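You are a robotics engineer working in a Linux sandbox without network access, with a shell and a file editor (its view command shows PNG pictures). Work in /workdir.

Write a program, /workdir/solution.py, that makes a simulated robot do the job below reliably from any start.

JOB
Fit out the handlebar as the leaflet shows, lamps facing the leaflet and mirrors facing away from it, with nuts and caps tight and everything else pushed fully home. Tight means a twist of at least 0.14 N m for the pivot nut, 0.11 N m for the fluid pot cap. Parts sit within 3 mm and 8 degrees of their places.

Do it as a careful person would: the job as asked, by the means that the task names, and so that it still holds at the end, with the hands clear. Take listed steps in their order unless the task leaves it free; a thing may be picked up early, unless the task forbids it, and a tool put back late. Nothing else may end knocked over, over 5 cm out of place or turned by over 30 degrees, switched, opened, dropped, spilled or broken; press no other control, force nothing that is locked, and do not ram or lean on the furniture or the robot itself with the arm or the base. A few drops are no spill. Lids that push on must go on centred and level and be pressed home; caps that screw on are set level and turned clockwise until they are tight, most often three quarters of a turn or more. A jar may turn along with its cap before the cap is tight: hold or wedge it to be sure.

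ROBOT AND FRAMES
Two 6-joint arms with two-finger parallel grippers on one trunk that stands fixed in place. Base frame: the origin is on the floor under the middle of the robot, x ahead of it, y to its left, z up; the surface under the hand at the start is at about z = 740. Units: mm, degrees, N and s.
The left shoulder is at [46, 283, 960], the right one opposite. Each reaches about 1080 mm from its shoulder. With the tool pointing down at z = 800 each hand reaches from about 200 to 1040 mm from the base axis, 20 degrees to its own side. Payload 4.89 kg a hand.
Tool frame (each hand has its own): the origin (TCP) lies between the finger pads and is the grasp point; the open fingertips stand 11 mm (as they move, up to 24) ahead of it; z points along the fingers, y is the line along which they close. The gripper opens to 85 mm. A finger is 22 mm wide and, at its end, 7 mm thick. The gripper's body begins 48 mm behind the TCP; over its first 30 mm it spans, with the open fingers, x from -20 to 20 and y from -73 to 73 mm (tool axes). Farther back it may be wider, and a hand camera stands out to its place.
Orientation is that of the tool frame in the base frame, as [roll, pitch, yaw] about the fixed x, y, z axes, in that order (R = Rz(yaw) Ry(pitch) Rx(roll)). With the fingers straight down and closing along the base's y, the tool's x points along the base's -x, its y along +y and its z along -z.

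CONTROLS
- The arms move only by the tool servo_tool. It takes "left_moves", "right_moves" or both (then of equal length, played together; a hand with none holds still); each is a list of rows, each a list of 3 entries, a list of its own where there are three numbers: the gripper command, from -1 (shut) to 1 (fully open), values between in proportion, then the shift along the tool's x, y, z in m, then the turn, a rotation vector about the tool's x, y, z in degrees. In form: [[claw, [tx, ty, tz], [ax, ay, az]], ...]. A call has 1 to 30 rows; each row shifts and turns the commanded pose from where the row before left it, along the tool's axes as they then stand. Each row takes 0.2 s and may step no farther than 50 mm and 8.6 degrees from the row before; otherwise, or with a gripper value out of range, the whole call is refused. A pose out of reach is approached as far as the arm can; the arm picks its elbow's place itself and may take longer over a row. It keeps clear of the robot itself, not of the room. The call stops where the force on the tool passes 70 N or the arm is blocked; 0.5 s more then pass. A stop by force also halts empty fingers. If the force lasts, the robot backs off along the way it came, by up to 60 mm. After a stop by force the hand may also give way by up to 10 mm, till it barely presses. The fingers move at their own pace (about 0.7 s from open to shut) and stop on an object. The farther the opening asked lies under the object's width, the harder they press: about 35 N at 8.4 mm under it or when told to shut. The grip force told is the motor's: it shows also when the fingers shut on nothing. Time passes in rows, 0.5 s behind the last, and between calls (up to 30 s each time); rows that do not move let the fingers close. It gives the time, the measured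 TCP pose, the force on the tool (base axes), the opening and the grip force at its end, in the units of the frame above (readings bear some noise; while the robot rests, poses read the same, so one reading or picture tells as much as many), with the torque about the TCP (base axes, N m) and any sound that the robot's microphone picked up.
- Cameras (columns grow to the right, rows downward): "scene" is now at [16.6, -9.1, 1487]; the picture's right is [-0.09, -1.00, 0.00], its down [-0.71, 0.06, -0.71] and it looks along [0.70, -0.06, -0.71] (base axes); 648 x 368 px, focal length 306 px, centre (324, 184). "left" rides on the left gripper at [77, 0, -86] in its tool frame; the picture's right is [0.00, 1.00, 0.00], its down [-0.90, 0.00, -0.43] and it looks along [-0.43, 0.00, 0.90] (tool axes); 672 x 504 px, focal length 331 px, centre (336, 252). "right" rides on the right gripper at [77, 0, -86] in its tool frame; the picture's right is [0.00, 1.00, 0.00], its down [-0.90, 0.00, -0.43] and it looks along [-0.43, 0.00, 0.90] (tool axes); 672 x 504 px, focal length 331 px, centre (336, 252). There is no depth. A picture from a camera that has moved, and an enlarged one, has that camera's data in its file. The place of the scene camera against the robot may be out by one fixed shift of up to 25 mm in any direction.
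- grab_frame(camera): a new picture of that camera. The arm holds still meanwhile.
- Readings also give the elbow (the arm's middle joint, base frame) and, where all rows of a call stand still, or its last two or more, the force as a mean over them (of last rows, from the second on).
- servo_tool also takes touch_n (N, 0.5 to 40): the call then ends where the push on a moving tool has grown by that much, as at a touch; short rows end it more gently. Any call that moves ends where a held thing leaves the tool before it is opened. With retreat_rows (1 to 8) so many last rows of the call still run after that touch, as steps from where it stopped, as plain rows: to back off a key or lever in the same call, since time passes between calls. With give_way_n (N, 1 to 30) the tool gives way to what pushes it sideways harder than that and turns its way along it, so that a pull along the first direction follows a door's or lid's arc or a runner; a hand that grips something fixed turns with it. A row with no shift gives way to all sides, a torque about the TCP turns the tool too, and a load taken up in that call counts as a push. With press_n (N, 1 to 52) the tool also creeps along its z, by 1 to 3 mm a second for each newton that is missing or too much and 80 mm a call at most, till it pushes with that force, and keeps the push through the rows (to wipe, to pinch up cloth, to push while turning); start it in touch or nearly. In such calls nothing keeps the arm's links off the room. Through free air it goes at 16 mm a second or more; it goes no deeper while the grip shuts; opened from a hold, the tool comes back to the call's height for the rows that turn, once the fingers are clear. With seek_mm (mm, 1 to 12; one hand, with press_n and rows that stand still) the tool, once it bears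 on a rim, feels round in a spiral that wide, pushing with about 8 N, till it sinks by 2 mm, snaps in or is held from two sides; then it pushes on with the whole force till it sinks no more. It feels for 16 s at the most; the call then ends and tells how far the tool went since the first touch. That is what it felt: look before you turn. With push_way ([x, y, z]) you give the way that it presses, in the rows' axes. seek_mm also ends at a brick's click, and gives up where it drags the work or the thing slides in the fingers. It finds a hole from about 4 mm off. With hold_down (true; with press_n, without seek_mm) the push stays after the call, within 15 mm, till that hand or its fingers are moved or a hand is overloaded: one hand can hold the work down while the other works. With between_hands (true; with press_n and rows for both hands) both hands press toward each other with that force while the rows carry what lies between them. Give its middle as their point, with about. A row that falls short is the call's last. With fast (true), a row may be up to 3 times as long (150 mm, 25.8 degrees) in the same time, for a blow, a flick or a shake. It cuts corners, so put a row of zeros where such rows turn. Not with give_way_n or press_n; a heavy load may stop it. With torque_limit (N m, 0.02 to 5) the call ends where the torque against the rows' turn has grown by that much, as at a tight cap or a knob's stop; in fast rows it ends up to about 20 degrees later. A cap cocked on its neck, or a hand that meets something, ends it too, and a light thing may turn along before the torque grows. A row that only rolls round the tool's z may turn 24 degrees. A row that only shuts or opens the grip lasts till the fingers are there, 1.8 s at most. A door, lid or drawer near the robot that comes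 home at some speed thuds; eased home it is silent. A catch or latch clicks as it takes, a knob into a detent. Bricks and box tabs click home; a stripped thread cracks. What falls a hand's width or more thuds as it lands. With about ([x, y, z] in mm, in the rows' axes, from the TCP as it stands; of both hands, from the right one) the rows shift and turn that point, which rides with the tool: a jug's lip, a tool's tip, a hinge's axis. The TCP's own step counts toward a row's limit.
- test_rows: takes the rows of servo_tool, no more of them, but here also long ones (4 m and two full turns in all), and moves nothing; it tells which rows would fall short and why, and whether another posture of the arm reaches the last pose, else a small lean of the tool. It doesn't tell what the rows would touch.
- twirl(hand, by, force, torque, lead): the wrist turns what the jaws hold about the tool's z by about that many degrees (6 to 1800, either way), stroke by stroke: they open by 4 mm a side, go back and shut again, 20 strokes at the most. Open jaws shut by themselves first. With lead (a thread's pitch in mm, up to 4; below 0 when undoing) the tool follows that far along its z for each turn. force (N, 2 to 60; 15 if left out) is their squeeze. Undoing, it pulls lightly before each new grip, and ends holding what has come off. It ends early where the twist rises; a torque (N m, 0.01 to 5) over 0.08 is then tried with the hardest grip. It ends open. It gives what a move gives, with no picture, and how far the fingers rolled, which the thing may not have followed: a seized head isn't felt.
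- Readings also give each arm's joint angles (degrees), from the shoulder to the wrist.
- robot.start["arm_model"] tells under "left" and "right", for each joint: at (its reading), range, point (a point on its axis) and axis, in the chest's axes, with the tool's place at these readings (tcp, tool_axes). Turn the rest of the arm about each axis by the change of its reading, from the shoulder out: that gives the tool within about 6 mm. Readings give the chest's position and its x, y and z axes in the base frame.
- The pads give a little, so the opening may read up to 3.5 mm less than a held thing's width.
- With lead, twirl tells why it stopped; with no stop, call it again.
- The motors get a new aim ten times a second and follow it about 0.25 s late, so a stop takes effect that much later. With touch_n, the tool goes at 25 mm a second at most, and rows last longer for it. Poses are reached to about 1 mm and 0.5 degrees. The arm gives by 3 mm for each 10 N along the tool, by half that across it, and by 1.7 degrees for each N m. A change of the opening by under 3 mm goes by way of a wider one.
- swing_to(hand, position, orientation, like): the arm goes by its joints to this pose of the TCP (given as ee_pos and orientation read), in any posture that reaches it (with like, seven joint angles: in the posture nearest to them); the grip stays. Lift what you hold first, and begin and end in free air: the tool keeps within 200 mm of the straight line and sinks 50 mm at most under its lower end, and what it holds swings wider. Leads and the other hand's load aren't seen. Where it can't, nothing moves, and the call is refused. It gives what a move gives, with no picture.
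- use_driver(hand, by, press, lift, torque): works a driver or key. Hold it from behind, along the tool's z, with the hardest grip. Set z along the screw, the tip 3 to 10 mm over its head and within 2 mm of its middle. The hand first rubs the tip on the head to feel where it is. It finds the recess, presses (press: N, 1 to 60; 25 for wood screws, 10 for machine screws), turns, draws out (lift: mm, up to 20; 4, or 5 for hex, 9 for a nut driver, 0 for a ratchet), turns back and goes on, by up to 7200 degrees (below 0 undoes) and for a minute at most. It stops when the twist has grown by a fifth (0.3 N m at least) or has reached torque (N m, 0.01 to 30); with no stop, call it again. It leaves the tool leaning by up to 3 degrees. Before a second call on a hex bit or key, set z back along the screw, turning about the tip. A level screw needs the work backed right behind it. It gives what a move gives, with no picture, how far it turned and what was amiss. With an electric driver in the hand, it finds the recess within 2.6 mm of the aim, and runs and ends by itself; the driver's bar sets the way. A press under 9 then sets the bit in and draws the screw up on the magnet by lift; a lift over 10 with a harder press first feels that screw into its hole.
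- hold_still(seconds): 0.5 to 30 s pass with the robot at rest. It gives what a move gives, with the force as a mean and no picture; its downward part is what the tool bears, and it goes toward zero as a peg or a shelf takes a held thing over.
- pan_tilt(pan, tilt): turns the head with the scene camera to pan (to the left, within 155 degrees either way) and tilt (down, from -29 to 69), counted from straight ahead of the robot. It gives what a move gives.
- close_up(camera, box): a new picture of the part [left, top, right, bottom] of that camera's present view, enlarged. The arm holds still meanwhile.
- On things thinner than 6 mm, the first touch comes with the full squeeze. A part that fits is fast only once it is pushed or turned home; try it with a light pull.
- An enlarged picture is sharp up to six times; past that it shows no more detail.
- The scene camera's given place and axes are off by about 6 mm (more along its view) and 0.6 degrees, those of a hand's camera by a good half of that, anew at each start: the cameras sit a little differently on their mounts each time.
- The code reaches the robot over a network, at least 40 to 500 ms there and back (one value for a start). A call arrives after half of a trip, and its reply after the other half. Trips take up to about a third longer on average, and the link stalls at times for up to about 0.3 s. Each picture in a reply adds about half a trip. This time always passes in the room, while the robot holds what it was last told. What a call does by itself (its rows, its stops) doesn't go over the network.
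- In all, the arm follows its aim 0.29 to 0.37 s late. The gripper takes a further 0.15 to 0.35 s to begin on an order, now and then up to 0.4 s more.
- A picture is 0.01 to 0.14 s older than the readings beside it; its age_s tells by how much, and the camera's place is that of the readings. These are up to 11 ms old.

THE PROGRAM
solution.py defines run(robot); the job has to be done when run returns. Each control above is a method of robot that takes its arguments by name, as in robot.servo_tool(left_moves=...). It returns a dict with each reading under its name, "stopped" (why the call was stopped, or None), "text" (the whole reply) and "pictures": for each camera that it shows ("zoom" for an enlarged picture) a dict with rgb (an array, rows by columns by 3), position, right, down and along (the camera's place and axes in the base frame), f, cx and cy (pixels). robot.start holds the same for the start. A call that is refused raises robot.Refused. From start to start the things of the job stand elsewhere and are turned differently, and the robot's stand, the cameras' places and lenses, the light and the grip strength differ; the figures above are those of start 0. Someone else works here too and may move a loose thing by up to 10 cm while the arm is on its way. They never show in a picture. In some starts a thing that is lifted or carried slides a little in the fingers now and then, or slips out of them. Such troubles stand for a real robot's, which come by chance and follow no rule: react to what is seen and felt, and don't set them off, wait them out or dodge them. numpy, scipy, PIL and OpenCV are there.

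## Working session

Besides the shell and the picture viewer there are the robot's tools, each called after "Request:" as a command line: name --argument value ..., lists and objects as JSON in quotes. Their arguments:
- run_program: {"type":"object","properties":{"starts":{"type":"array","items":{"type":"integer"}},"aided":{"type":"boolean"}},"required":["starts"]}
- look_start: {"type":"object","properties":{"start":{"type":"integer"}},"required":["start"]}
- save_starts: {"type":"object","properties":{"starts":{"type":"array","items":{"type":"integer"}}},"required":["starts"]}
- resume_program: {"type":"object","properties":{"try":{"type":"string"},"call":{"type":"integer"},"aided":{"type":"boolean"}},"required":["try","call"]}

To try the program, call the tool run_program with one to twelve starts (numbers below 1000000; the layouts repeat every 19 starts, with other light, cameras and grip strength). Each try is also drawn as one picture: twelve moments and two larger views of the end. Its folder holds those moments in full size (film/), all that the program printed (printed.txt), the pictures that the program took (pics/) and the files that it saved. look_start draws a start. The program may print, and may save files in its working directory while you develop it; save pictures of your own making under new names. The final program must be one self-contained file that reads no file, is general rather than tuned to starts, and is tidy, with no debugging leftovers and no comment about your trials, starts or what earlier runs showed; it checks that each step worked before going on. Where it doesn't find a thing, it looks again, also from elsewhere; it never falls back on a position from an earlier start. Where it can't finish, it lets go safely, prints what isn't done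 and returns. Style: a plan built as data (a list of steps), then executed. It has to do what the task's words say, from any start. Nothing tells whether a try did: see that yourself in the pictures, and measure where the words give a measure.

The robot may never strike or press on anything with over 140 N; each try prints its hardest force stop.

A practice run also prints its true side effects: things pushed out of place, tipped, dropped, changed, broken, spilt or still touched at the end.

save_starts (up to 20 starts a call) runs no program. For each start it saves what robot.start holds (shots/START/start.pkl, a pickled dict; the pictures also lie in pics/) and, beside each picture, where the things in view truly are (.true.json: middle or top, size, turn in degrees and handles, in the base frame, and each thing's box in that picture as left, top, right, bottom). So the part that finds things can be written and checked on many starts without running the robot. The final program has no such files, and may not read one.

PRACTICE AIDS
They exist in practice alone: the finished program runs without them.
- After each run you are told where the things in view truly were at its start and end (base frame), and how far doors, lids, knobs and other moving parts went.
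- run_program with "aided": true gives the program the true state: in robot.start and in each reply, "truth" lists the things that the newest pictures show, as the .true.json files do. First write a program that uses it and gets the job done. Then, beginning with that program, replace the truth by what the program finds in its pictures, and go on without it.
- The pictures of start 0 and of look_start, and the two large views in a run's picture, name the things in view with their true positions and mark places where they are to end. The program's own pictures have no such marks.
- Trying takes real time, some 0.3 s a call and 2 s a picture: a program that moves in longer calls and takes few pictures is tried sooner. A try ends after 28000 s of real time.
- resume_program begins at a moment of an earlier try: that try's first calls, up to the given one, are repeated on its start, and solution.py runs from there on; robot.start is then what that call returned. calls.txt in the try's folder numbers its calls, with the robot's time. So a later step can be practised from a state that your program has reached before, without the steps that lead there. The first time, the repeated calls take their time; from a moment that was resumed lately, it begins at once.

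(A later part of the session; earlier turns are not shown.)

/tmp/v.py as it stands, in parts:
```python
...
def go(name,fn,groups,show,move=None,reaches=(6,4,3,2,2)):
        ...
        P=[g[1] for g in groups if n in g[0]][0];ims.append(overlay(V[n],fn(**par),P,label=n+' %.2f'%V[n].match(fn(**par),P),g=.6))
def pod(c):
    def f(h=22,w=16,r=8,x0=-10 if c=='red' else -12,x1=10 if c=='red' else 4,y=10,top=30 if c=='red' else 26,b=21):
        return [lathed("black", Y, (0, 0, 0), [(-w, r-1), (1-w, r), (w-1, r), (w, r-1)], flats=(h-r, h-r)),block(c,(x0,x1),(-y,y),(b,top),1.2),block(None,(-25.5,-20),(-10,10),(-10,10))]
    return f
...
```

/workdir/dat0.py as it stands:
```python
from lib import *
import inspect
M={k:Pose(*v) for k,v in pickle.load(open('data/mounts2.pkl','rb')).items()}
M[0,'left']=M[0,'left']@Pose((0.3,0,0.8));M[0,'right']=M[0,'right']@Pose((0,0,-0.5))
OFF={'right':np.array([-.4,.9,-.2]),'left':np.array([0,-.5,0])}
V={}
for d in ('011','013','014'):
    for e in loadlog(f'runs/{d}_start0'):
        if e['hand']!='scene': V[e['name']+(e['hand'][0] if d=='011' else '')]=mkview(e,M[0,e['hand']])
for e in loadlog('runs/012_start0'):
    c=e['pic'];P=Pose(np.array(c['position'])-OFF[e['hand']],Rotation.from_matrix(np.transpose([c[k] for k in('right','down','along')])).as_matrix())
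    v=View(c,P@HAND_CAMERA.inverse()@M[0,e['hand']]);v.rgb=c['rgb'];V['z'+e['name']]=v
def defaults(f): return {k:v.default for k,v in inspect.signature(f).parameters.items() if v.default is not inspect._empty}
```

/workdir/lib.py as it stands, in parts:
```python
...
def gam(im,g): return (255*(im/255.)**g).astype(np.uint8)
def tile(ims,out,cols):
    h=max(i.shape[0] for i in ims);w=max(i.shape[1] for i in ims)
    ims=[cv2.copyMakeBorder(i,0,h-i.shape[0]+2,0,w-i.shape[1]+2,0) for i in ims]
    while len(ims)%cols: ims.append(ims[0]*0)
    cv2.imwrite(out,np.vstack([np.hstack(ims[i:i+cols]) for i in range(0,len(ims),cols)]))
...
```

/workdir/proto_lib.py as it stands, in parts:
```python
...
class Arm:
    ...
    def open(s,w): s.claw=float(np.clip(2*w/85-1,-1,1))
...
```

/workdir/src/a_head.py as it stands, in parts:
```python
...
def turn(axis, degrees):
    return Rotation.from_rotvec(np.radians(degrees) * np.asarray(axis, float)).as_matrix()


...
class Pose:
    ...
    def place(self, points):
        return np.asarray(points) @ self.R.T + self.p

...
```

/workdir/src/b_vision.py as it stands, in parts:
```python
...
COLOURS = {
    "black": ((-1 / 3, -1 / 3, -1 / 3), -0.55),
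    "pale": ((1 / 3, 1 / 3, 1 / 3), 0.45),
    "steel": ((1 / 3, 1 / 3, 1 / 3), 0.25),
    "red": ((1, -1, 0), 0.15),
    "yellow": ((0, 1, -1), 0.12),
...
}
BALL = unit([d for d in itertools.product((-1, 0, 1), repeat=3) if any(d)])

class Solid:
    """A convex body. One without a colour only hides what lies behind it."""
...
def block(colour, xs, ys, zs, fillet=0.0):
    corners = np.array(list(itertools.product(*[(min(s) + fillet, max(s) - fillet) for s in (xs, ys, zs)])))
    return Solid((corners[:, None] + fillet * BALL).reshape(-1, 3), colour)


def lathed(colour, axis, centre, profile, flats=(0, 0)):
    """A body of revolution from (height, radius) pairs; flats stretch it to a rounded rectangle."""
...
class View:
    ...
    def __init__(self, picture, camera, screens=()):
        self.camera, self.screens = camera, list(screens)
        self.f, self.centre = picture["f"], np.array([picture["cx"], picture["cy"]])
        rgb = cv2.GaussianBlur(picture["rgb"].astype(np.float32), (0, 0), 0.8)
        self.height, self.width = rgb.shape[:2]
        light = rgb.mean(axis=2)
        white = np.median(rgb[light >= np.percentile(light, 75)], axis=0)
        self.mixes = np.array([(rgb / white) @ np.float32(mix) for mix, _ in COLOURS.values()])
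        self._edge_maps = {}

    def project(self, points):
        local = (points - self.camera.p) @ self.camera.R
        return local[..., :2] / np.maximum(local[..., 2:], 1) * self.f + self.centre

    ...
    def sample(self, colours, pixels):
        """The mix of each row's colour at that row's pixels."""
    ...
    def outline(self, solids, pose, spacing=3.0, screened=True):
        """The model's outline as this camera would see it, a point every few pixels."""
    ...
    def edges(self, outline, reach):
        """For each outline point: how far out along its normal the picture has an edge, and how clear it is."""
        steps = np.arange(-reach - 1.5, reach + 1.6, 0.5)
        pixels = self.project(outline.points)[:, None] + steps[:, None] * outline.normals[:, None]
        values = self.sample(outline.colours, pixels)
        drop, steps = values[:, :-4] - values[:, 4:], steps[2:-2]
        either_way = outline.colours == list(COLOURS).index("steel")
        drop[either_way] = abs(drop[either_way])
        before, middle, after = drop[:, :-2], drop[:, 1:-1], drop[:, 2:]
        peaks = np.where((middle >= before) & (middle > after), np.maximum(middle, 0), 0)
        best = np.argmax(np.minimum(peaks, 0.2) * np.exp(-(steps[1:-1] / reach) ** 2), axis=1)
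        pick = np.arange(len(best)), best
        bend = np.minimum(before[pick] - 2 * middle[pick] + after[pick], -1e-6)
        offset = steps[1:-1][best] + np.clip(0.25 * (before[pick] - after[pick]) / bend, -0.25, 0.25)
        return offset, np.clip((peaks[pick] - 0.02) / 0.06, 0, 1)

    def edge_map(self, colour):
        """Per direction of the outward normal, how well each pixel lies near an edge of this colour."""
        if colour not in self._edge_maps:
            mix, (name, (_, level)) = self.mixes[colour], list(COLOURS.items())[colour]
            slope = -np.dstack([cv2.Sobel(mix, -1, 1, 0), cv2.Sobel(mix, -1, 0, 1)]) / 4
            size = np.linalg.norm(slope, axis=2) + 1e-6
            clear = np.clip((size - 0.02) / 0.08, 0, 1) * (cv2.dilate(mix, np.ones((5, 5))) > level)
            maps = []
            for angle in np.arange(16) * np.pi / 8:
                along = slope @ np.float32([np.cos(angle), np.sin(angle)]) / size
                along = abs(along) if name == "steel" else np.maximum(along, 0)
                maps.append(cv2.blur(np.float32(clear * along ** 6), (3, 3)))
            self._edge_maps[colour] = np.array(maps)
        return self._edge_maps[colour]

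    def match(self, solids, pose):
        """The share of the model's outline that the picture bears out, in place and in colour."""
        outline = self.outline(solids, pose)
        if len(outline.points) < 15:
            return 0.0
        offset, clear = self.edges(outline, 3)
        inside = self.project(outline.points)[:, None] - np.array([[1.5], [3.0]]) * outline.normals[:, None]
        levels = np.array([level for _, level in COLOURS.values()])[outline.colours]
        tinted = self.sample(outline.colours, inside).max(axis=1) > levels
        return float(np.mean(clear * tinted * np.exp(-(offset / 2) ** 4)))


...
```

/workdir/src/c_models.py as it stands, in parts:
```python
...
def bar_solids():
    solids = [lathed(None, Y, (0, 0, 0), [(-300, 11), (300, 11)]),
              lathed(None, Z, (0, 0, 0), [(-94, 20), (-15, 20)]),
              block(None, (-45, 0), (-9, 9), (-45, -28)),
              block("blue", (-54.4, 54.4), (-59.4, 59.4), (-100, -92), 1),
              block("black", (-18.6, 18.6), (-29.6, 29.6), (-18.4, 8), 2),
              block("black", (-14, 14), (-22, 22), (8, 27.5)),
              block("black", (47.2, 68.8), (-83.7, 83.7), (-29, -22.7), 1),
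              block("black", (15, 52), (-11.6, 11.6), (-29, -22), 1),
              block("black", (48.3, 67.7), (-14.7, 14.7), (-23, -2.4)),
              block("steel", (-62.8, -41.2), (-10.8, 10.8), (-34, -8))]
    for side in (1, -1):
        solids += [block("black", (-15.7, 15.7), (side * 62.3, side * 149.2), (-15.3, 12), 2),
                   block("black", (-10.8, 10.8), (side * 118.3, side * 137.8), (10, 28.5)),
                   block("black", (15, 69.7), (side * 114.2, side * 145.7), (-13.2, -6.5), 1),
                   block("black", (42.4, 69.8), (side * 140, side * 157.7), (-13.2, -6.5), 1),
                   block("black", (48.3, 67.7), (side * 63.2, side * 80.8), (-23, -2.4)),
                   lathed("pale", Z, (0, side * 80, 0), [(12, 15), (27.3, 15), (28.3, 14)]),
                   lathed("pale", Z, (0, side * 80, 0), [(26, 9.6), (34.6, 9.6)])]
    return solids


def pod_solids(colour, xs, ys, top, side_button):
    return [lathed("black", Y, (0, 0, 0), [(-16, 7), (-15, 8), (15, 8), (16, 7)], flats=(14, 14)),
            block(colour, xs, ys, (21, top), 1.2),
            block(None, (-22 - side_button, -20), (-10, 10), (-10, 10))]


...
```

```bash
cd /workdir; python3 - <<'E'
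s=open('src/b_vision.py').read()
s=s.replace('''"steel": ((1 / 3, 1 / 3, 1 / 3), 0.25),''','''"steel": ((-4, 0, 4), -0.6),''')
s=s.replace('''        either_way = outline.colours == list(COLOURS).index("steel")
        drop[either_way] = abs(drop[either_way])
''','')
s=s.replace('''                along = slope @ np.float32([np.cos(angle), np.sin(angle)]) / size
                along = abs(along) if name == "steel" else np.maximum(along, 0)
''','''                along = np.maximum(slope @ np.float32([np.cos(angle), np.sin(angle)]) / size, 0)
''')
s=s.replace("mix, (name, (_, level)) = self.mixes[colour], list(COLOURS.items())[colour]","mix, level = self.mixes[colour], LEVELS[colour]")
s=s.replace('''        levels = np.array([level for _, level in COLOURS.values()])[outline.colours]
        tinted = self.sample(outline.colours, inside).max(axis=1) > levels
''','''        tinted = self.sample(outline.colours, inside).max(axis=1) > LEVELS[outline.colours]
''')
s=s.replace("BALL = unit","LEVELS = np.array([level for _, level in COLOURS.values()])\nBALL = unit")
s=s.replace('''        light = rgb.mean(axis=2)
        white = np.median(rgb[light >= np.percentile(light, 75)], axis=0)
''','''        unclipped = rgb[rgb.max(axis=2) < 253]
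        light = unclipped.mean(axis=1)
        white = np.median(unclipped[light >= np.percentile(light, 75)], axis=0)
''')
open('src/b_vision.py','w').write(s)
s=open('src/c_models.py').read()
s=s.replace('block("steel", (-62.8','block(None, (-62.8')
open('src/c_models.py','w').write(s)
s=open('/tmp/v.py').read()
head=s[:s.index('def pod(c)')]
open('/tmp/v.py','w').write(head+'''
def head(z=50,x0=-19,r0=21,x1=15,r1=25):
    return [lathed("black", X, (0, 0, z), [(x0, r0-2), (x0+1.5, r0), (x1, r1)]),lathed(None, X, (0, 0, z), [(x1+1.5, 25.5), (20, 25.5)])]
go('head',head,[[['zhead','head above','head held0','v0l','v1l'],Pose((660,298,746))]],['zhead','head above','v0l'])
def mir(x0=-8,x1=8,y=9,z0=14,z1=42,r=3.5,lean=4,hz=150,h0=-2,h1=12,hy=48,hh=30,hr=24):
    return [block("black",(x0,x1),(-y,y),(z0,z1),2),Solid(np.vstack([lathed(None, Z, (a, 0, h), [(0, r), (1, r)]).points for a,h in((0,40),(lean,122))]),'black'),lathed("black", X, (0, 0, hz), [(h0, hr-2), (h0+1, hr), (h1-3, hr), (h1, hr-4)], flats=(hy-hr, hh-hr))]
go('mir',mir,[[['zmirR','zmirRh','mirR above','v6r'],Pose((844,-420,746))],[['v6l'],Pose((844,340,746))]],['zmirR','zmirRh','mirR above','v6r'])
YS=[0,16,30,44,60,82,105,126]
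def lev(x1=-1.3,x2=-.6,x3=3,x4=5.5,x5=5,x6=5,x7=8,r1=5.3,r3=5.3,r5=5,r7=4.5,re=10,rt=7.5,tx=12.2,ty=147.5,f=2):
    line=[(0,0,r1),(x1,16,r1),(x2,30,r1),(x3,44,r3),(x4,60,r3),(x5,82,r5),(x6,105,r5),(x7,126,r7),(tx,ty,r7)]
    S=[lathed("steel", Z, (0,0,0), [(0, re-.7), (0.7, re), (11.3, re), (12, re-.7)]),lathed("steel", Z, (tx,ty,0), [(0, rt-.7), (0.7, rt), (11.3, rt), (12, rt-.7)])]
    for ends in zip(line,line[1:]): S.append(Solid(np.vstack([lathed(None,Z,(x,y,0),[(.3,r-f),(.3+f,r),(11.7-f,r),(11.7,r-f)]).points for x,y,r in ends]),'steel'))
    return S
F=turn(Y,180)@turn(Z,180)
G=[[['zlevL','levL above','levL held0','v1l','v2l','v4l'],Pose((654.6,75,749))],[['zlevR','levR above','v0r','v1r','v2r','v4r'],Pose((650.6,-154.1,761),turn(Z,-4)@turn(X,180))]]
go('lev',lev,G,['zlevL','levL above','levL held0','zlevR','levR above','v0r','v4r'],([X,Y],[Z]))
def disp(x0=-26.4,x1=22.4,y=39.6,z0=13,z1=32,s0=-13,s1=20,sy=36,f=3):
    return [block("black",(x0,x1),(-y,y),(z0,z1),f),block("pale",(s0,s1),(-sy,sy),(z1-1,z1+.3))]
go('disp',disp,[[['disp above','disp held0','v0r','v1r','v2r','v6r'],Pose((660,-378,746))]],[])
tile(ims,'/tmp/a.png',7)
''')
E
python3 /tmp/v.py
```

```text
head {'z': 49.9, 'x0': -19.8, 'r0': 21.5, 'x1': 13.2, 'r1': 24.6} med 0.39 weak []
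mir {'x0': -8.4, 'x1': 9.7, 'y': 8.7, 'z0': 14.2, 'z1': 41.9, 'r': 3.6, 'lean': 3.2, 'hz': 148.9, 'h0': -1.7, 'h1': 13.4, 'hy': 47.7, 'hh': 30.7, 'hr': 24.3} med 0.25 weak []
lev {'x1': -1.4, 'x2': -1.4, 'x3': 2.5, 'x4': 6.3, 'x5': 5.6, 'x6': 4.0, 'x7': 7.2, 'r1': 4.7, 'r3': 4.9, 'r5': 4.0, 'r7': 4.1, 're': 9.9, 'rt': 7.6, 'tx': 11.2, 'ty': 147.8, 'f': 0.7} med 0.48 weak []
    ['[656.6, 76.2, 749.0] [0.0, 0.0, -0.0]', '[651.7, -155.5, 761.0] [179.9, -5.9, -0.0]']
disp {'x0': -26.3, 'x1': 22.4, 'y': 39.5, 'z0': 12.2, 'z1': 31.9, 's0': -13.0, 's1': 19.3, 'sy': 35.7, 'f': 3.5} med 0.34 weak []
```

View /tmp/a.png

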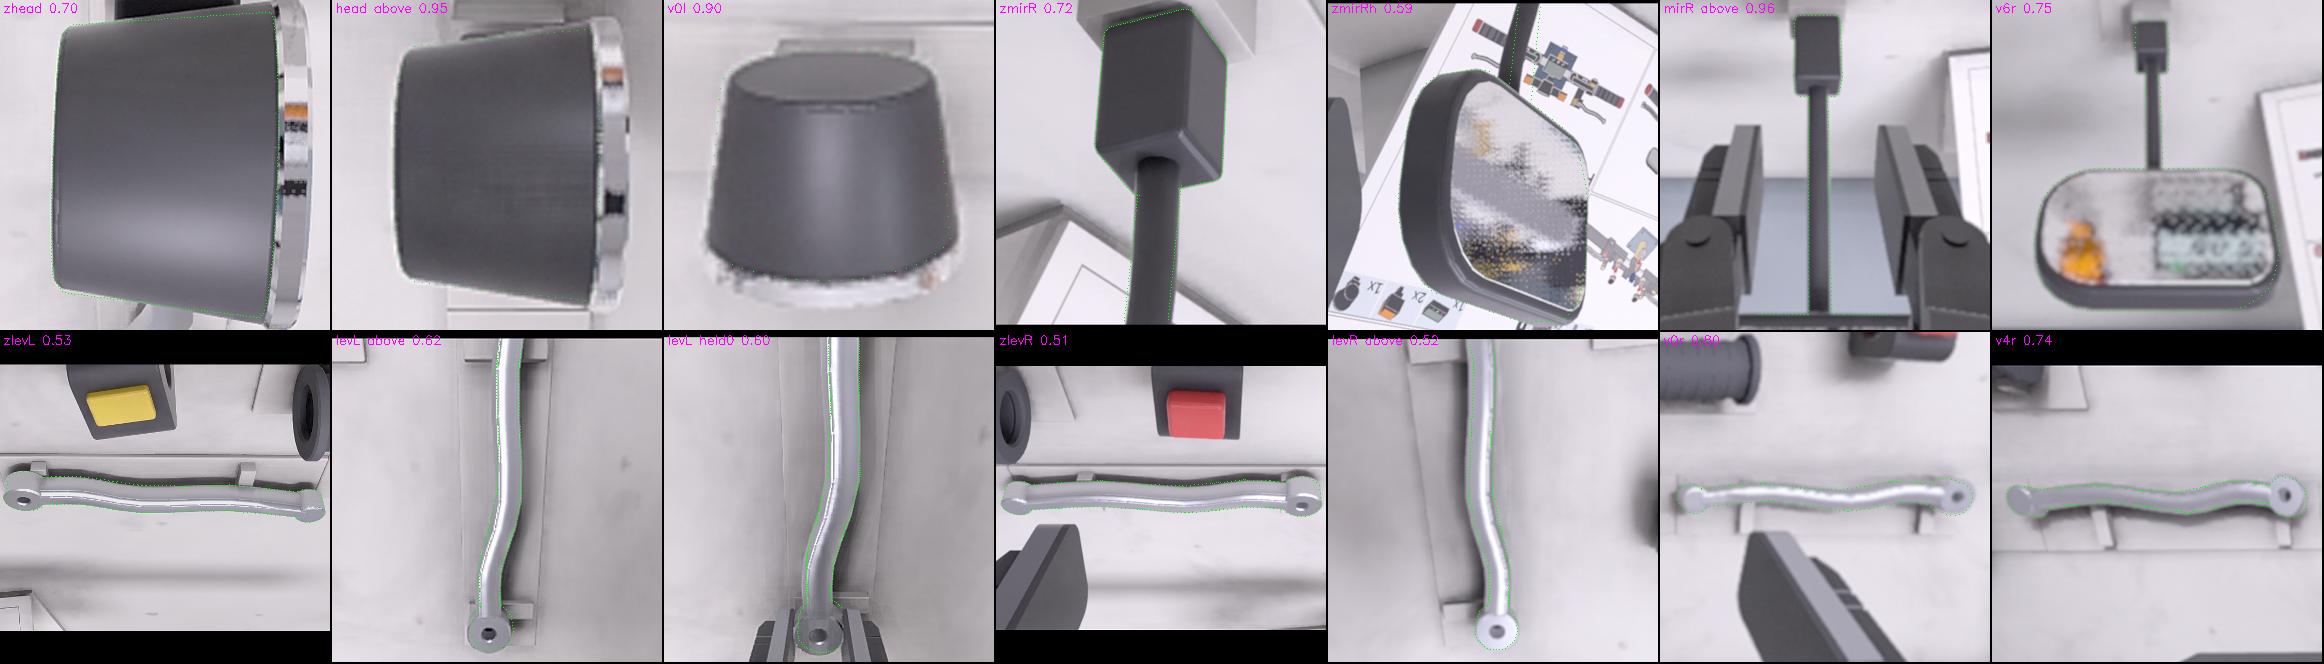

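```bash
cd /workdir; python3 - <<'E'
s=open('src/c_models.py').read()
s=s[:s.index('def pod_solids')]+'''def pod_solids(colour, button_xs, button_top):
    return [lathed("black", Y, (0, 0, 0), [(-16, 7.7), (-15, 8.7), (15, 8.7), (16, 7.7)], flats=(13.3, 13.3)),
            block(colour, button_xs, (-9.8, 9.8), (21.5, button_top), 1.2),
            block(None, (-25.5, -20), (-9, 9), (-11, 12))]


def grip_solids(side):
    return [lathed("black", side * Y, (0, 0, 0), [(-54, 16.3), (57, 16.3), (58, 15.3)]),
            lathed("black", side * Y, (0, 0, 0), [(-58, 19), (-57, 20), (-54, 20), (-53, 19)])]


def weight_solids(side):
    return [lathed("red", side * Y, (0, 0, 0), [(0, 15.4), (1, 15.9), (17.2, 15.9), (21.8, 10.6), (22.8, 6.6)]),
            lathed("black", side * Y, (0, 0, 0), [(0, 7.8), (-9.5, 7.8), (-10.5, 6.8)])]


def lever_solids(side):
    """The origin lies under the eye; the shaft is given by points (x, y, half width) on its middle line."""
    shaft = [(0, 0, 4.8), (-1.4, 16, 4.8), (-1.4, 30, 4.8), (2.5, 44, 4.9), (6.3, 60, 4.9), (5.6, 82, 4.2),
             (4, 105, 4.1), (7.2, 126, 4.1), (11.2, 147.8, 4.1)]

    def disc(x, y, radius):
        profile = [(0, radius - 1), (1, radius), (11, radius), (12, radius - 1)]
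        return lathed("steel", Z, (x, side * y, 0), profile)

    links = [Solid(np.vstack([disc(*one).points, disc(*two).points]), "steel") for one, two in zip(shaft, shaft[1:])]
    return [disc(0, 0, 10), disc(*shaft[-1][:2], 7.6)] + links


def nut_solids():
    return [lathed("yellow", Z, (0, 0, 0), [(5.2, 9), (6.2, 9.9), (19.3, 9.9), (20.3, 8.9)]),
            lathed("yellow", Z, (0, 0, 0), [(0, 6.8), (7, 6.8)])]


def cap_solids():
    return [lathed("black", Z, (0, 0, 0), [(0, 15), (1, 15.6), (12.7, 15.6), (13.7, 14.6)])]


def peg(half_x, half_y, top):
    """Parts that plug in have their origin at the end of the peg."""
    return block(None, (-half_x, half_x), (-half_y, half_y), (0, top))


def key_solids():
    return [block("blue", (-3.8, 3.8), (-12, 12), (23.5, 47), 3), peg(2, 4.5, 24)]


def display_solids():
    return [block("black", (-24.4, 24.4), (-39.5, 39.5), (12.2, 31.9), 3.5),
            block("pale", (-11, 21.3), (-35.7, 35.7), (31, 32.2)), peg(5, 12, 13)]


def indicator_solids():
    return [block("black", (-10.3, 2.6), (-15.3, 15.3), (23.1, 47.5), 3),
            block("orange", (1.9, 12.7), (-14.3, 14.3), (24.8, 45.2), 3),
            block("orange", (-6.3, 9.2), (-12.2, 12.2), (44, 48.1), 1), peg(6, 4, 24)]


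def headlamp_solids():
    return [lathed("black", X, (0, 0, 50), [(-18.1, 19.5), (-16.6, 21.5), (15, 24.6)]),
            lathed(None, X, (0, 0, 50), [(16.5, 25.5), (21.2, 25.5)]), peg(5, 9, 27)]


def mirror_solids():
    stalk = [lathed(None, Z, foot, [(0, 3.6), (1, 3.6)]).points for foot in ((0, 0, 40), (4, 0, 122))]
    head = [(-2.4, 22.3), (-1.4, 24.3), (9.7, 24.3), (12.7, 20.3)]
    return [block("black", (-9, 9), (-8.7, 8.7), (14.2, 42), 2), Solid(np.vstack(stalk), "black"),
            lathed("black", X, (0, 0, 149), head, flats=(23.4, 6.4)), peg(6, 4, 15)]

'''
open('src/c_models.py','w').write(s)
E
cat > /tmp/v.py <<'E'
from dat0 import *
ims=[]
for n in ('key above','ypod held0','v1r'):
    v=V[n];P,S=v.screens[0];im=cv2.resize(gam(v.rgb[:,:,::-1],.5),None,fx=1.5,fy=1.5)
    for s in S:
        uv=v.project(P.place(s.points))*1.5;cv2.polylines(im,[cv2.convexHull(uv.astype(np.int32))],True,(0,255,0))
    ims.append(im[330:,:])
tile(ims,'/tmp/a.png',1)
E
python3 /tmp/v.py
```

```text
(no output)
```

View /tmp/a.png

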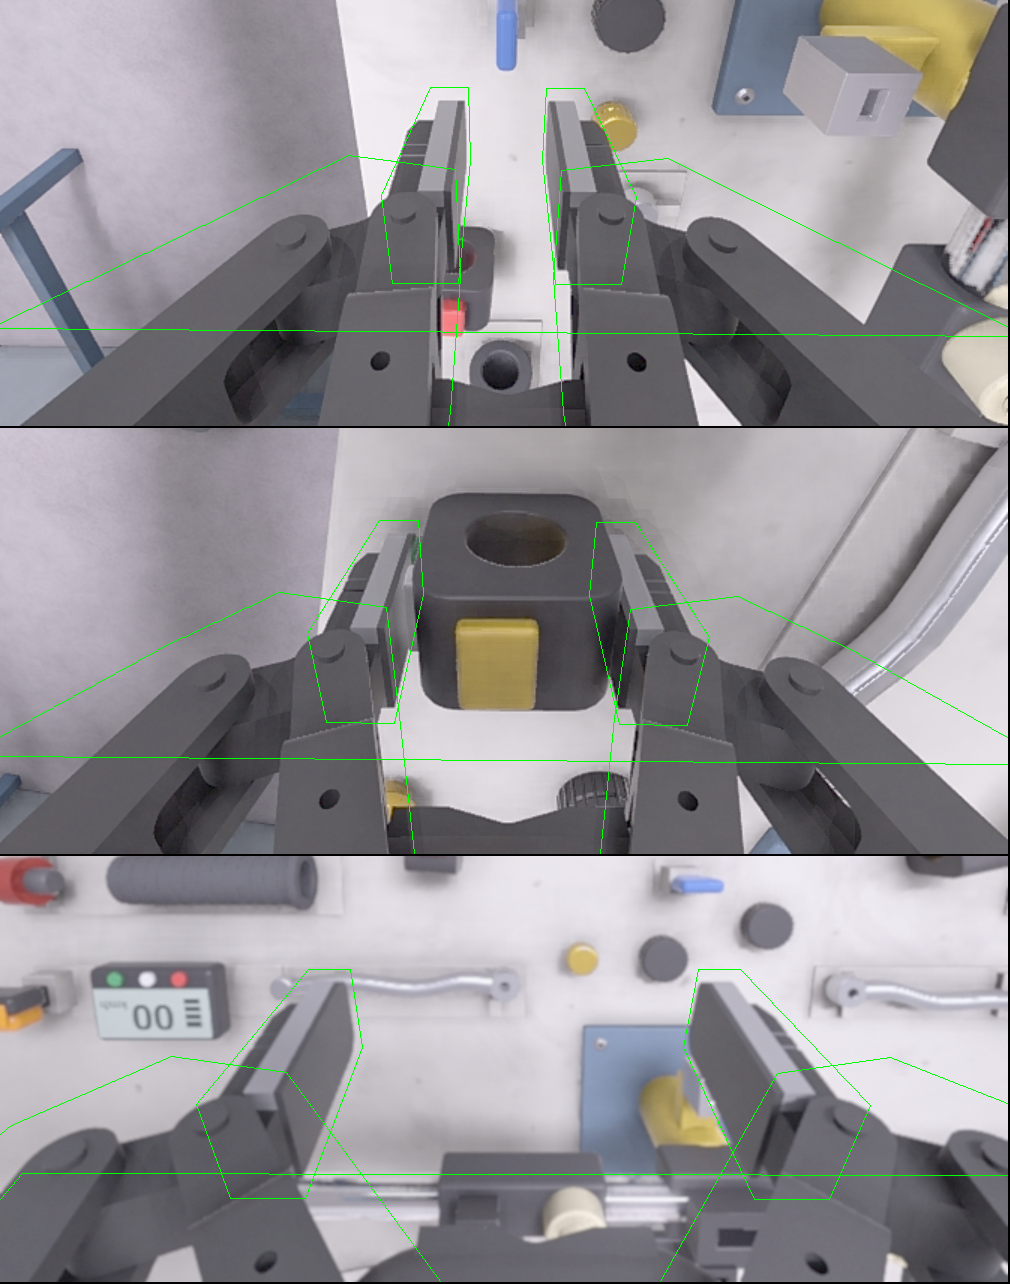

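```bash
cd /workdir; ls; ls src runs; cat src/a_head.py src/b_vision.py
```

```text
ba.py
cal0.pkl
calrun.py
dat0.py
data
ex2.py
explib.py
gen.py
geo.py
kin.py
lib.py
mont.py
pics
proto_lib.py
proto_run.py
runs
shots
solution.py
src
start0
tri.py
views.txt
zoomrun.py
runs:
002_start1
003_start0
004_start0
005_start0
006_start0
007_start0
008_start0
009_start0
010_start0
011_start0
011_start10
011_start12
011_start17
011_start5
011_start8
012_start0
013_start0
014_start0
015_start0

src:
a_head.py
b_vision.py
c_models.py
"""Fit out the handlebar as its leaflet shows.

The bar and the parts are found by laying the outlines of simple solid models over the pictures.
Lengths are in mm, angles in degrees, forces in N. The bar's frame has its origin in the middle of
the tube, x toward the leaflet, y to the left along the tube and z up. Each part's frame lies
parallel to it when the part is fitted.
"""
import itertools
from dataclasses import dataclass, field

import cv2
import numpy as np
from scipy.optimize import least_squares
from scipy.spatial import ConvexHull
from scipy.spatial.transform import Rotation

X, Y, Z = np.eye(3)


# ---------------------------------------------------------------- poses

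def turn(axis, degrees):
    return Rotation.from_rotvec(np.radians(degrees) * np.asarray(axis, float)).as_matrix()


def turn_between(start, end):
    """The rotation vector, in degrees and in the axes of start, that leads from start to end."""
    return np.degrees(Rotation.from_matrix(start.T @ end).as_rotvec())


def unit(vectors):
    vectors = np.asarray(vectors, float)
    return vectors / np.linalg.norm(vectors, axis=-1, keepdims=True)


class Pose:
    def __init__(self, p=(0, 0, 0), R=np.eye(3)):
        self.p, self.R = np.array(p, float), np.array(R, float)

    def __matmul__(self, other):
        return Pose(self.place(other.p), self.R @ other.R)

    def __add__(self, shift):
        return Pose(self.p + shift, self.R)

    def __sub__(self, shift):
        return Pose(self.p - shift, self.R)

    def place(self, points):
        return np.asarray(points) @ self.R.T + self.p

    def inverse(self):
        return Pose(-self.p @ self.R, self.R.T)

    def apart(self, other):
        """Distance and angle to another pose."""
        return np.linalg.norm(self.p - other.p), np.linalg.norm(turn_between(self.R, other.R))


# ---------------------------------------------------------------- solid models

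# Each colour is a mix of red, green and blue in which it outshines what lies around it,
# and the level that the mix passes on a surface of that colour (white paper being 1, 1, 1).
COLOURS = {
    "black": ((-1 / 3, -1 / 3, -1 / 3), -0.55),
    "pale": ((1 / 3, 1 / 3, 1 / 3), 0.45),
    "steel": ((-4, 0, 4), -0.6),
    "red": ((1, -1, 0), 0.15),
    "yellow": ((0, 1, -1), 0.12),
    "orange": ((1, 0, -1), 0.25),
    "blue": ((-1, 0, 1), 0.08),
}
LEVELS = np.array([level for _, level in COLOURS.values()])
BALL = unit([d for d in itertools.product((-1, 0, 1), repeat=3) if any(d)])


class Solid:
    """A convex body. One without a colour only hides what lies behind it."""

    def __init__(self, points, colour=None):
        hull = ConvexHull(points)
        self.points, self.colour = hull.points[hull.vertices], colour
        self.planes = np.unique(hull.equations.round(4), axis=0)

    def hides(self, eye, points):
        """Which of the points this body hides from the eye (all in the body's frame)."""
        height = self.planes[:, :3] @ eye + self.planes[:, 3] + 0.3
        rate = (points - eye) @ self.planes[:, :3].T
        crossing = -height / np.where(abs(rate) < 1e-9, 1e-9, rate)
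        enter = np.where(rate < 0, crossing, 0).max(axis=1)
        leave = np.where(rate >= 0, crossing, 1).min(axis=1)
        return enter < np.minimum(leave, 1)


def block(colour, xs, ys, zs, fillet=0.0):
    corners = np.array(list(itertools.product(*[(min(s) + fillet, max(s) - fillet) for s in (xs, ys, zs)])))
    return Solid((corners[:, None] + fillet * BALL).reshape(-1, 3), colour)


def lathed(colour, axis, centre, profile, flats=(0, 0)):
    """A body of revolution from (height, radius) pairs; flats stretch it to a rounded rectangle."""
    angles = np.radians(np.arange(7.5, 360, 15))
    ring = np.c_[np.cos(angles), np.sin(angles)]
    across = np.delete(np.eye(3), np.argmax(abs(axis)), axis=0)
    rings = [(radius * ring + np.sign(ring) * flats) @ across + height * axis for height, radius in profile]
    return Solid(np.vstack(rings) + centre, colour)


def finger_solids(gap):
    """What the gripper hides from its own camera, in the tool frame."""
    tip, inner = finger_reach(gap), gap / 2 - 0.7
    pad = [(12, inner, tip + 1), (12, inner + 10, tip + 1), (12, inner, tip - 40), (12, inner + 14, tip - 40)]
    link = [(15, inner, tip - 36), (15, inner + 22, tip - 32), (21, inner, tip - 60), (21, inner + 30, tip - 52),
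            (21, 10, -62), (21, 76, -62)]
    solids = [block(None, (-39, 39), (-45, 45), (-120, -62))]
    for side, shape in itertools.product((1, -1), (pad, link)):
        solids.append(Solid([(front * x, side * y, z) for x, y, z in shape for front in (1, -1)]))
    return solids


def finger_reach(gap):
    """How far the fingertips stand ahead of the TCP at this opening."""
    return np.sqrt(57.15 ** 2 - (gap / 2 - 5) ** 2) - 32.8


# ---------------------------------------------------------------- pictures

HAND_CAMERA = Pose((77, 0, -86), turn(Y, -25.47) @ turn(Z, 90))


@dataclass
class Outline:
    """Points on the visible outline of a model."""
    points: np.ndarray
    normals: np.ndarray
    colours: np.ndarray


class View:
    """A picture with its camera. Screens are (pose, solids) pairs of things that may be in the way."""

    def __init__(self, picture, camera, screens=()):
        self.camera, self.screens = camera, list(screens)
        self.f, self.centre = picture["f"], np.array([picture["cx"], picture["cy"]])
        rgb = cv2.GaussianBlur(picture["rgb"].astype(np.float32), (0, 0), 0.8)
        self.height, self.width = rgb.shape[:2]
        unclipped = rgb[rgb.max(axis=2) < 253]
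        light = unclipped.mean(axis=1)
        white = np.median(unclipped[light >= np.percentile(light, 75)], axis=0)
        self.mixes = np.array([(rgb / white) @ np.float32(mix) for mix, _ in COLOURS.values()])
        self._edge_maps = {}

    def project(self, points):
        local = (points - self.camera.p) @ self.camera.R
        return local[..., :2] / np.maximum(local[..., 2:], 1) * self.f + self.centre

    def covers(self, pixels, margin=4):
        return ((pixels > margin) & (pixels < (self.width - margin, self.height - margin))).all(axis=-1)

    def sample(self, colours, pixels):
        """The mix of each row's colour at that row's pixels."""
        values = np.zeros(pixels.shape[:2], np.float32)
        for colour in np.unique(colours):
            rows = colours == colour
            values[rows] = cv2.remap(self.mixes[colour], (pixels[rows] - 0.5).astype(np.float32), None,
                                     cv2.INTER_LINEAR, borderMode=cv2.BORDER_REPLICATE)
        return values

    def hidden(self, points, screens):
        hidden = np.zeros(len(points), bool)
        for pose, solids in screens:
            back = pose.inverse()
            eye, local = back.place(self.camera.p), back.place(points)
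            for solid in solids:
                hidden |= solid.hides(eye, local)
        return hidden

    def outline(self, solids, pose, spacing=3.0, screened=True):
        """The model's outline as this camera would see it, a point every few pixels."""
        pieces = []
        for solid in (s for s in solids if s.colour):
            corners = pose.place(solid.points)
            pixels = self.project(corners)
            ring = cv2.convexHull(pixels.astype(np.float32), returnPoints=False)[:, 0]
            ring = np.append(ring, ring[0])
            sides = np.diff(pixels[ring], axis=0)
            run = np.append(0, np.cumsum(np.linalg.norm(sides, axis=1)))
            marks = np.linspace(0, run[-1], int(np.clip(run[-1] / spacing, 4, 300)), endpoint=False)
            side = np.searchsorted(run, marks, side="right") - 1
            points = np.transpose([np.interp(marks, run, corners[ring, k]) for k in range(3)])
            pieces.append((points, unit(sides[side] @ [[0, -1], [1, 0]]),
                           np.full(len(marks), list(COLOURS).index(solid.colour))))
        points, normals, colours = (np.concatenate(column) for column in zip(*pieces))
        beside = points + 0.5 * normals @ self.camera.R[:, :2].T
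        back = pose.inverse()
        eye, near, keep = back.place(self.camera.p), back.place(beside), np.ones(len(points), bool)
        for solid in solids:
            alike = np.array(list(COLOURS))[colours[keep]] == solid.colour
            keep[keep] = ~solid.hides(eye, np.where(alike[:, None], 2 * near[keep] - eye, near[keep]))
        if screened:
            keep &= self.covers(self.project(points)) & ~self.hidden(beside, self.screens)
        return Outline(points[keep], normals[keep], colours[keep])

    def edges(self, outline, reach):
        """For each outline point: how far out along its normal the picture has an edge, and how clear it is."""
        steps = np.arange(-reach - 1.5, reach + 1.6, 0.5)
        pixels = self.project(outline.points)[:, None] + steps[:, None] * outline.normals[:, None]
        values = self.sample(outline.colours, pixels)
        drop, steps = values[:, :-4] - values[:, 4:], steps[2:-2]
        before, middle, after = drop[:, :-2], drop[:, 1:-1], drop[:, 2:]
        peaks = np.where((middle >= before) & (middle > after), np.maximum(middle, 0), 0)
        best = np.argmax(np.minimum(peaks, 0.2) * np.exp(-(steps[1:-1] / reach) ** 2), axis=1)
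        pick = np.arange(len(best)), best
        bend = np.minimum(before[pick] - 2 * middle[pick] + after[pick], -1e-6)
        offset = steps[1:-1][best] + np.clip(0.25 * (before[pick] - after[pick]) / bend, -0.25, 0.25)
        return offset, np.clip((peaks[pick] - 0.02) / 0.06, 0, 1)

    def edge_map(self, colour):
        """Per direction of the outward normal, how well each pixel lies near an edge of this colour."""
        if colour not in self._edge_maps:
            mix, level = self.mixes[colour], LEVELS[colour]
            slope = -np.dstack([cv2.Sobel(mix, -1, 1, 0), cv2.Sobel(mix, -1, 0, 1)]) / 4
            size = np.linalg.norm(slope, axis=2) + 1e-6
            clear = np.clip((size - 0.02) / 0.08, 0, 1) * (cv2.dilate(mix, np.ones((5, 5))) > level)
            maps = []
            for angle in np.arange(16) * np.pi / 8:
                along = np.maximum(slope @ np.float32([np.cos(angle), np.sin(angle)]) / size, 0)
                maps.append(cv2.blur(np.float32(clear * along ** 6), (3, 3)))
            self._edge_maps[colour] = np.array(maps)
        return self._edge_maps[colour]

    def match(self, solids, pose):
        """The share of the model's outline that the picture bears out, in place and in colour."""
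        outline = self.outline(solids, pose)
        if len(outline.points) < 15:
            return 0.0
        offset, clear = self.edges(outline, 3)
        inside = self.project(outline.points)[:, None] - np.array([[1.5], [3.0]]) * outline.normals[:, None]
        tinted = self.sample(outline.colours, inside).max(axis=1) > LEVELS[outline.colours]
        return float(np.mean(clear * tinted * np.exp(-(offset / 2) ** 4)))


def refine(views, solids, pose, shifts, turns, reaches=(6, 4, 3, 2, 2), trust=(5.0, 5.0)):
    """Move a model along and about the given axes until its outline lies on the edges in the views.

    trust tells by how many mm and degrees the given pose may be off.
    """
    freedom = np.array([np.r_[axis, 0, 0, 0] for axis in shifts] + [np.r_[0, 0, 0, axis] for axis in turns])
    stiffness = np.diag([trust[0] ** -2] * len(shifts) + [trust[1] ** -2] * len(turns))
    moved = np.zeros(len(freedom))
    for reach in reaches:
        slopes, offsets, weights = [], [], []
        for view in views:
            outline = view.outline(solids, pose)
            offset, clear = view.edges(outline, reach)
            pixels, arms = view.project(outline.points), outline.points - pose.p
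            nudged = [view.project(outline.points + f[:3] + np.cross(np.radians(f[3:]), arms)) for f in freedom]
            slopes.append(np.transpose([((n - pixels) * outline.normals).sum(axis=1) for n in nudged]))
            offsets.append(offset)
            weights.append(clear)
        slopes, offsets, weights = np.concatenate(slopes), np.concatenate(offsets), np.concatenate(weights)
        step = np.zeros(len(freedom))
        for scale in (1, 0.5, 0.25, 0.25):
            robust = 0.3 * weights / (1 + ((offsets - slopes @ step) / (scale * reach)) ** 2)
            step = np.linalg.solve(slopes.T * robust @ slopes + stiffness,
                                   slopes.T @ (robust * offsets) - stiffness @ moved)
        moved += step
        change = step @ freedom
        pose = Pose(pose.p + change[:3], turn(change[3:], 1) @ pose.R)
    return pose


def sweep(view, solids, poses, allowed, pitch=2.5, tile=60.0, keep=6):
    """Slide a model over the table, starting from each of the poses, and return the likeliest places."""
    steps = np.arange(-tile / 2, tile / 2, pitch)
    shifts = np.array([(x, y, 0) for x in steps for y in steps])
    middles = [np.array([x, y, 0]) + np.round(view.camera.p * (1, 1, 0))
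               for x in np.arange(-6, 17) * tile for y in np.arange(-10, 11) * tile]
    hits = []
    for middle in middles:
        spots = shifts + middle + poses[0].p * Z
        usable = allowed(spots) & view.covers(view.project(spots), 8)
        if not usable.any():
            continue
        for pose in poses:
            pose = Pose(middle + pose.p * Z, pose.R)
            outline = view.outline(solids, pose, spacing=5, screened=False)
            pixels = view.project(outline.points[:, None] + shifts[usable]).astype(int)
            columns, rows = pixels[..., 0].clip(0, view.width - 1), pixels[..., 1].clip(0, view.height - 1)
            ways = np.round(np.arctan2(outline.normals[:, 1], outline.normals[:, 0]) * 8 / np.pi).astype(int) % 16
            score = np.zeros(usable.sum())
            for colour in np.unique(outline.colours):
                own = outline.colours == colour
                score += view.edge_map(colour)[ways[own, None], rows[own], columns[own]].sum(axis=0)
            hits.append((score.max() / len(ways), pose + shifts[usable][score.argmax()]))
    best = []
    for _, pose in sorted(hits, key=lambda hit: -hit[0]):
        if len(best) < keep and all(pose.apart(other)[0] > 8 or pose.apart(other)[1] > 25 for other in best):
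            best.append(pose)
    return best


def calibrate(views, tools, mount, solids, pose):
    """Find how a hand's camera really sits, together with the pose of a model that it saw from several sides."""
    spread = np.array([4, 4, 4, 0.4, 0.4, 0.4, 20, 20, 20, 5])

    def unpack(x):
        return mount @ Pose(x[:3], turn(x[3:6], 1)), Pose(pose.p + x[6:9], turn(Z, x[9]) @ pose.R)

    def misses(x, marks):
        seat, model = unpack(x)
        result = [0.5 * x / spread]
        for view, tool, (points, normals, edges, clear) in zip(views, tools, marks):
            view.camera = tool @ seat
            result.append(clear * ((view.project(model.place(points)) - edges) * normals).sum(axis=1))
        return np.concatenate(result)

    x = np.zeros(10)
    for reach in (8, 3, 2):
        (seat, model), marks = unpack(x), []
        for view, tool in zip(views, tools):
            view.camera = tool @ seat
            own = refine([view], solids, model, [X, Y, Z], [Z], (14, 10, 6, 3)) if reach > 3 else model
            outline = view.outline(solids, own)
            offset, clear = view.edges(outline, min(reach, 3))
            marks.append((own.inverse().place(outline.points), outline.normals,
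                          view.project(outline.points) + offset[:, None] * outline.normals, clear))
        x = least_squares(misses, x, args=(marks,), loss="cauchy", f_scale=reach / 4, x_scale=spread).x
    misses(x, marks)
    return unpack(x)
```

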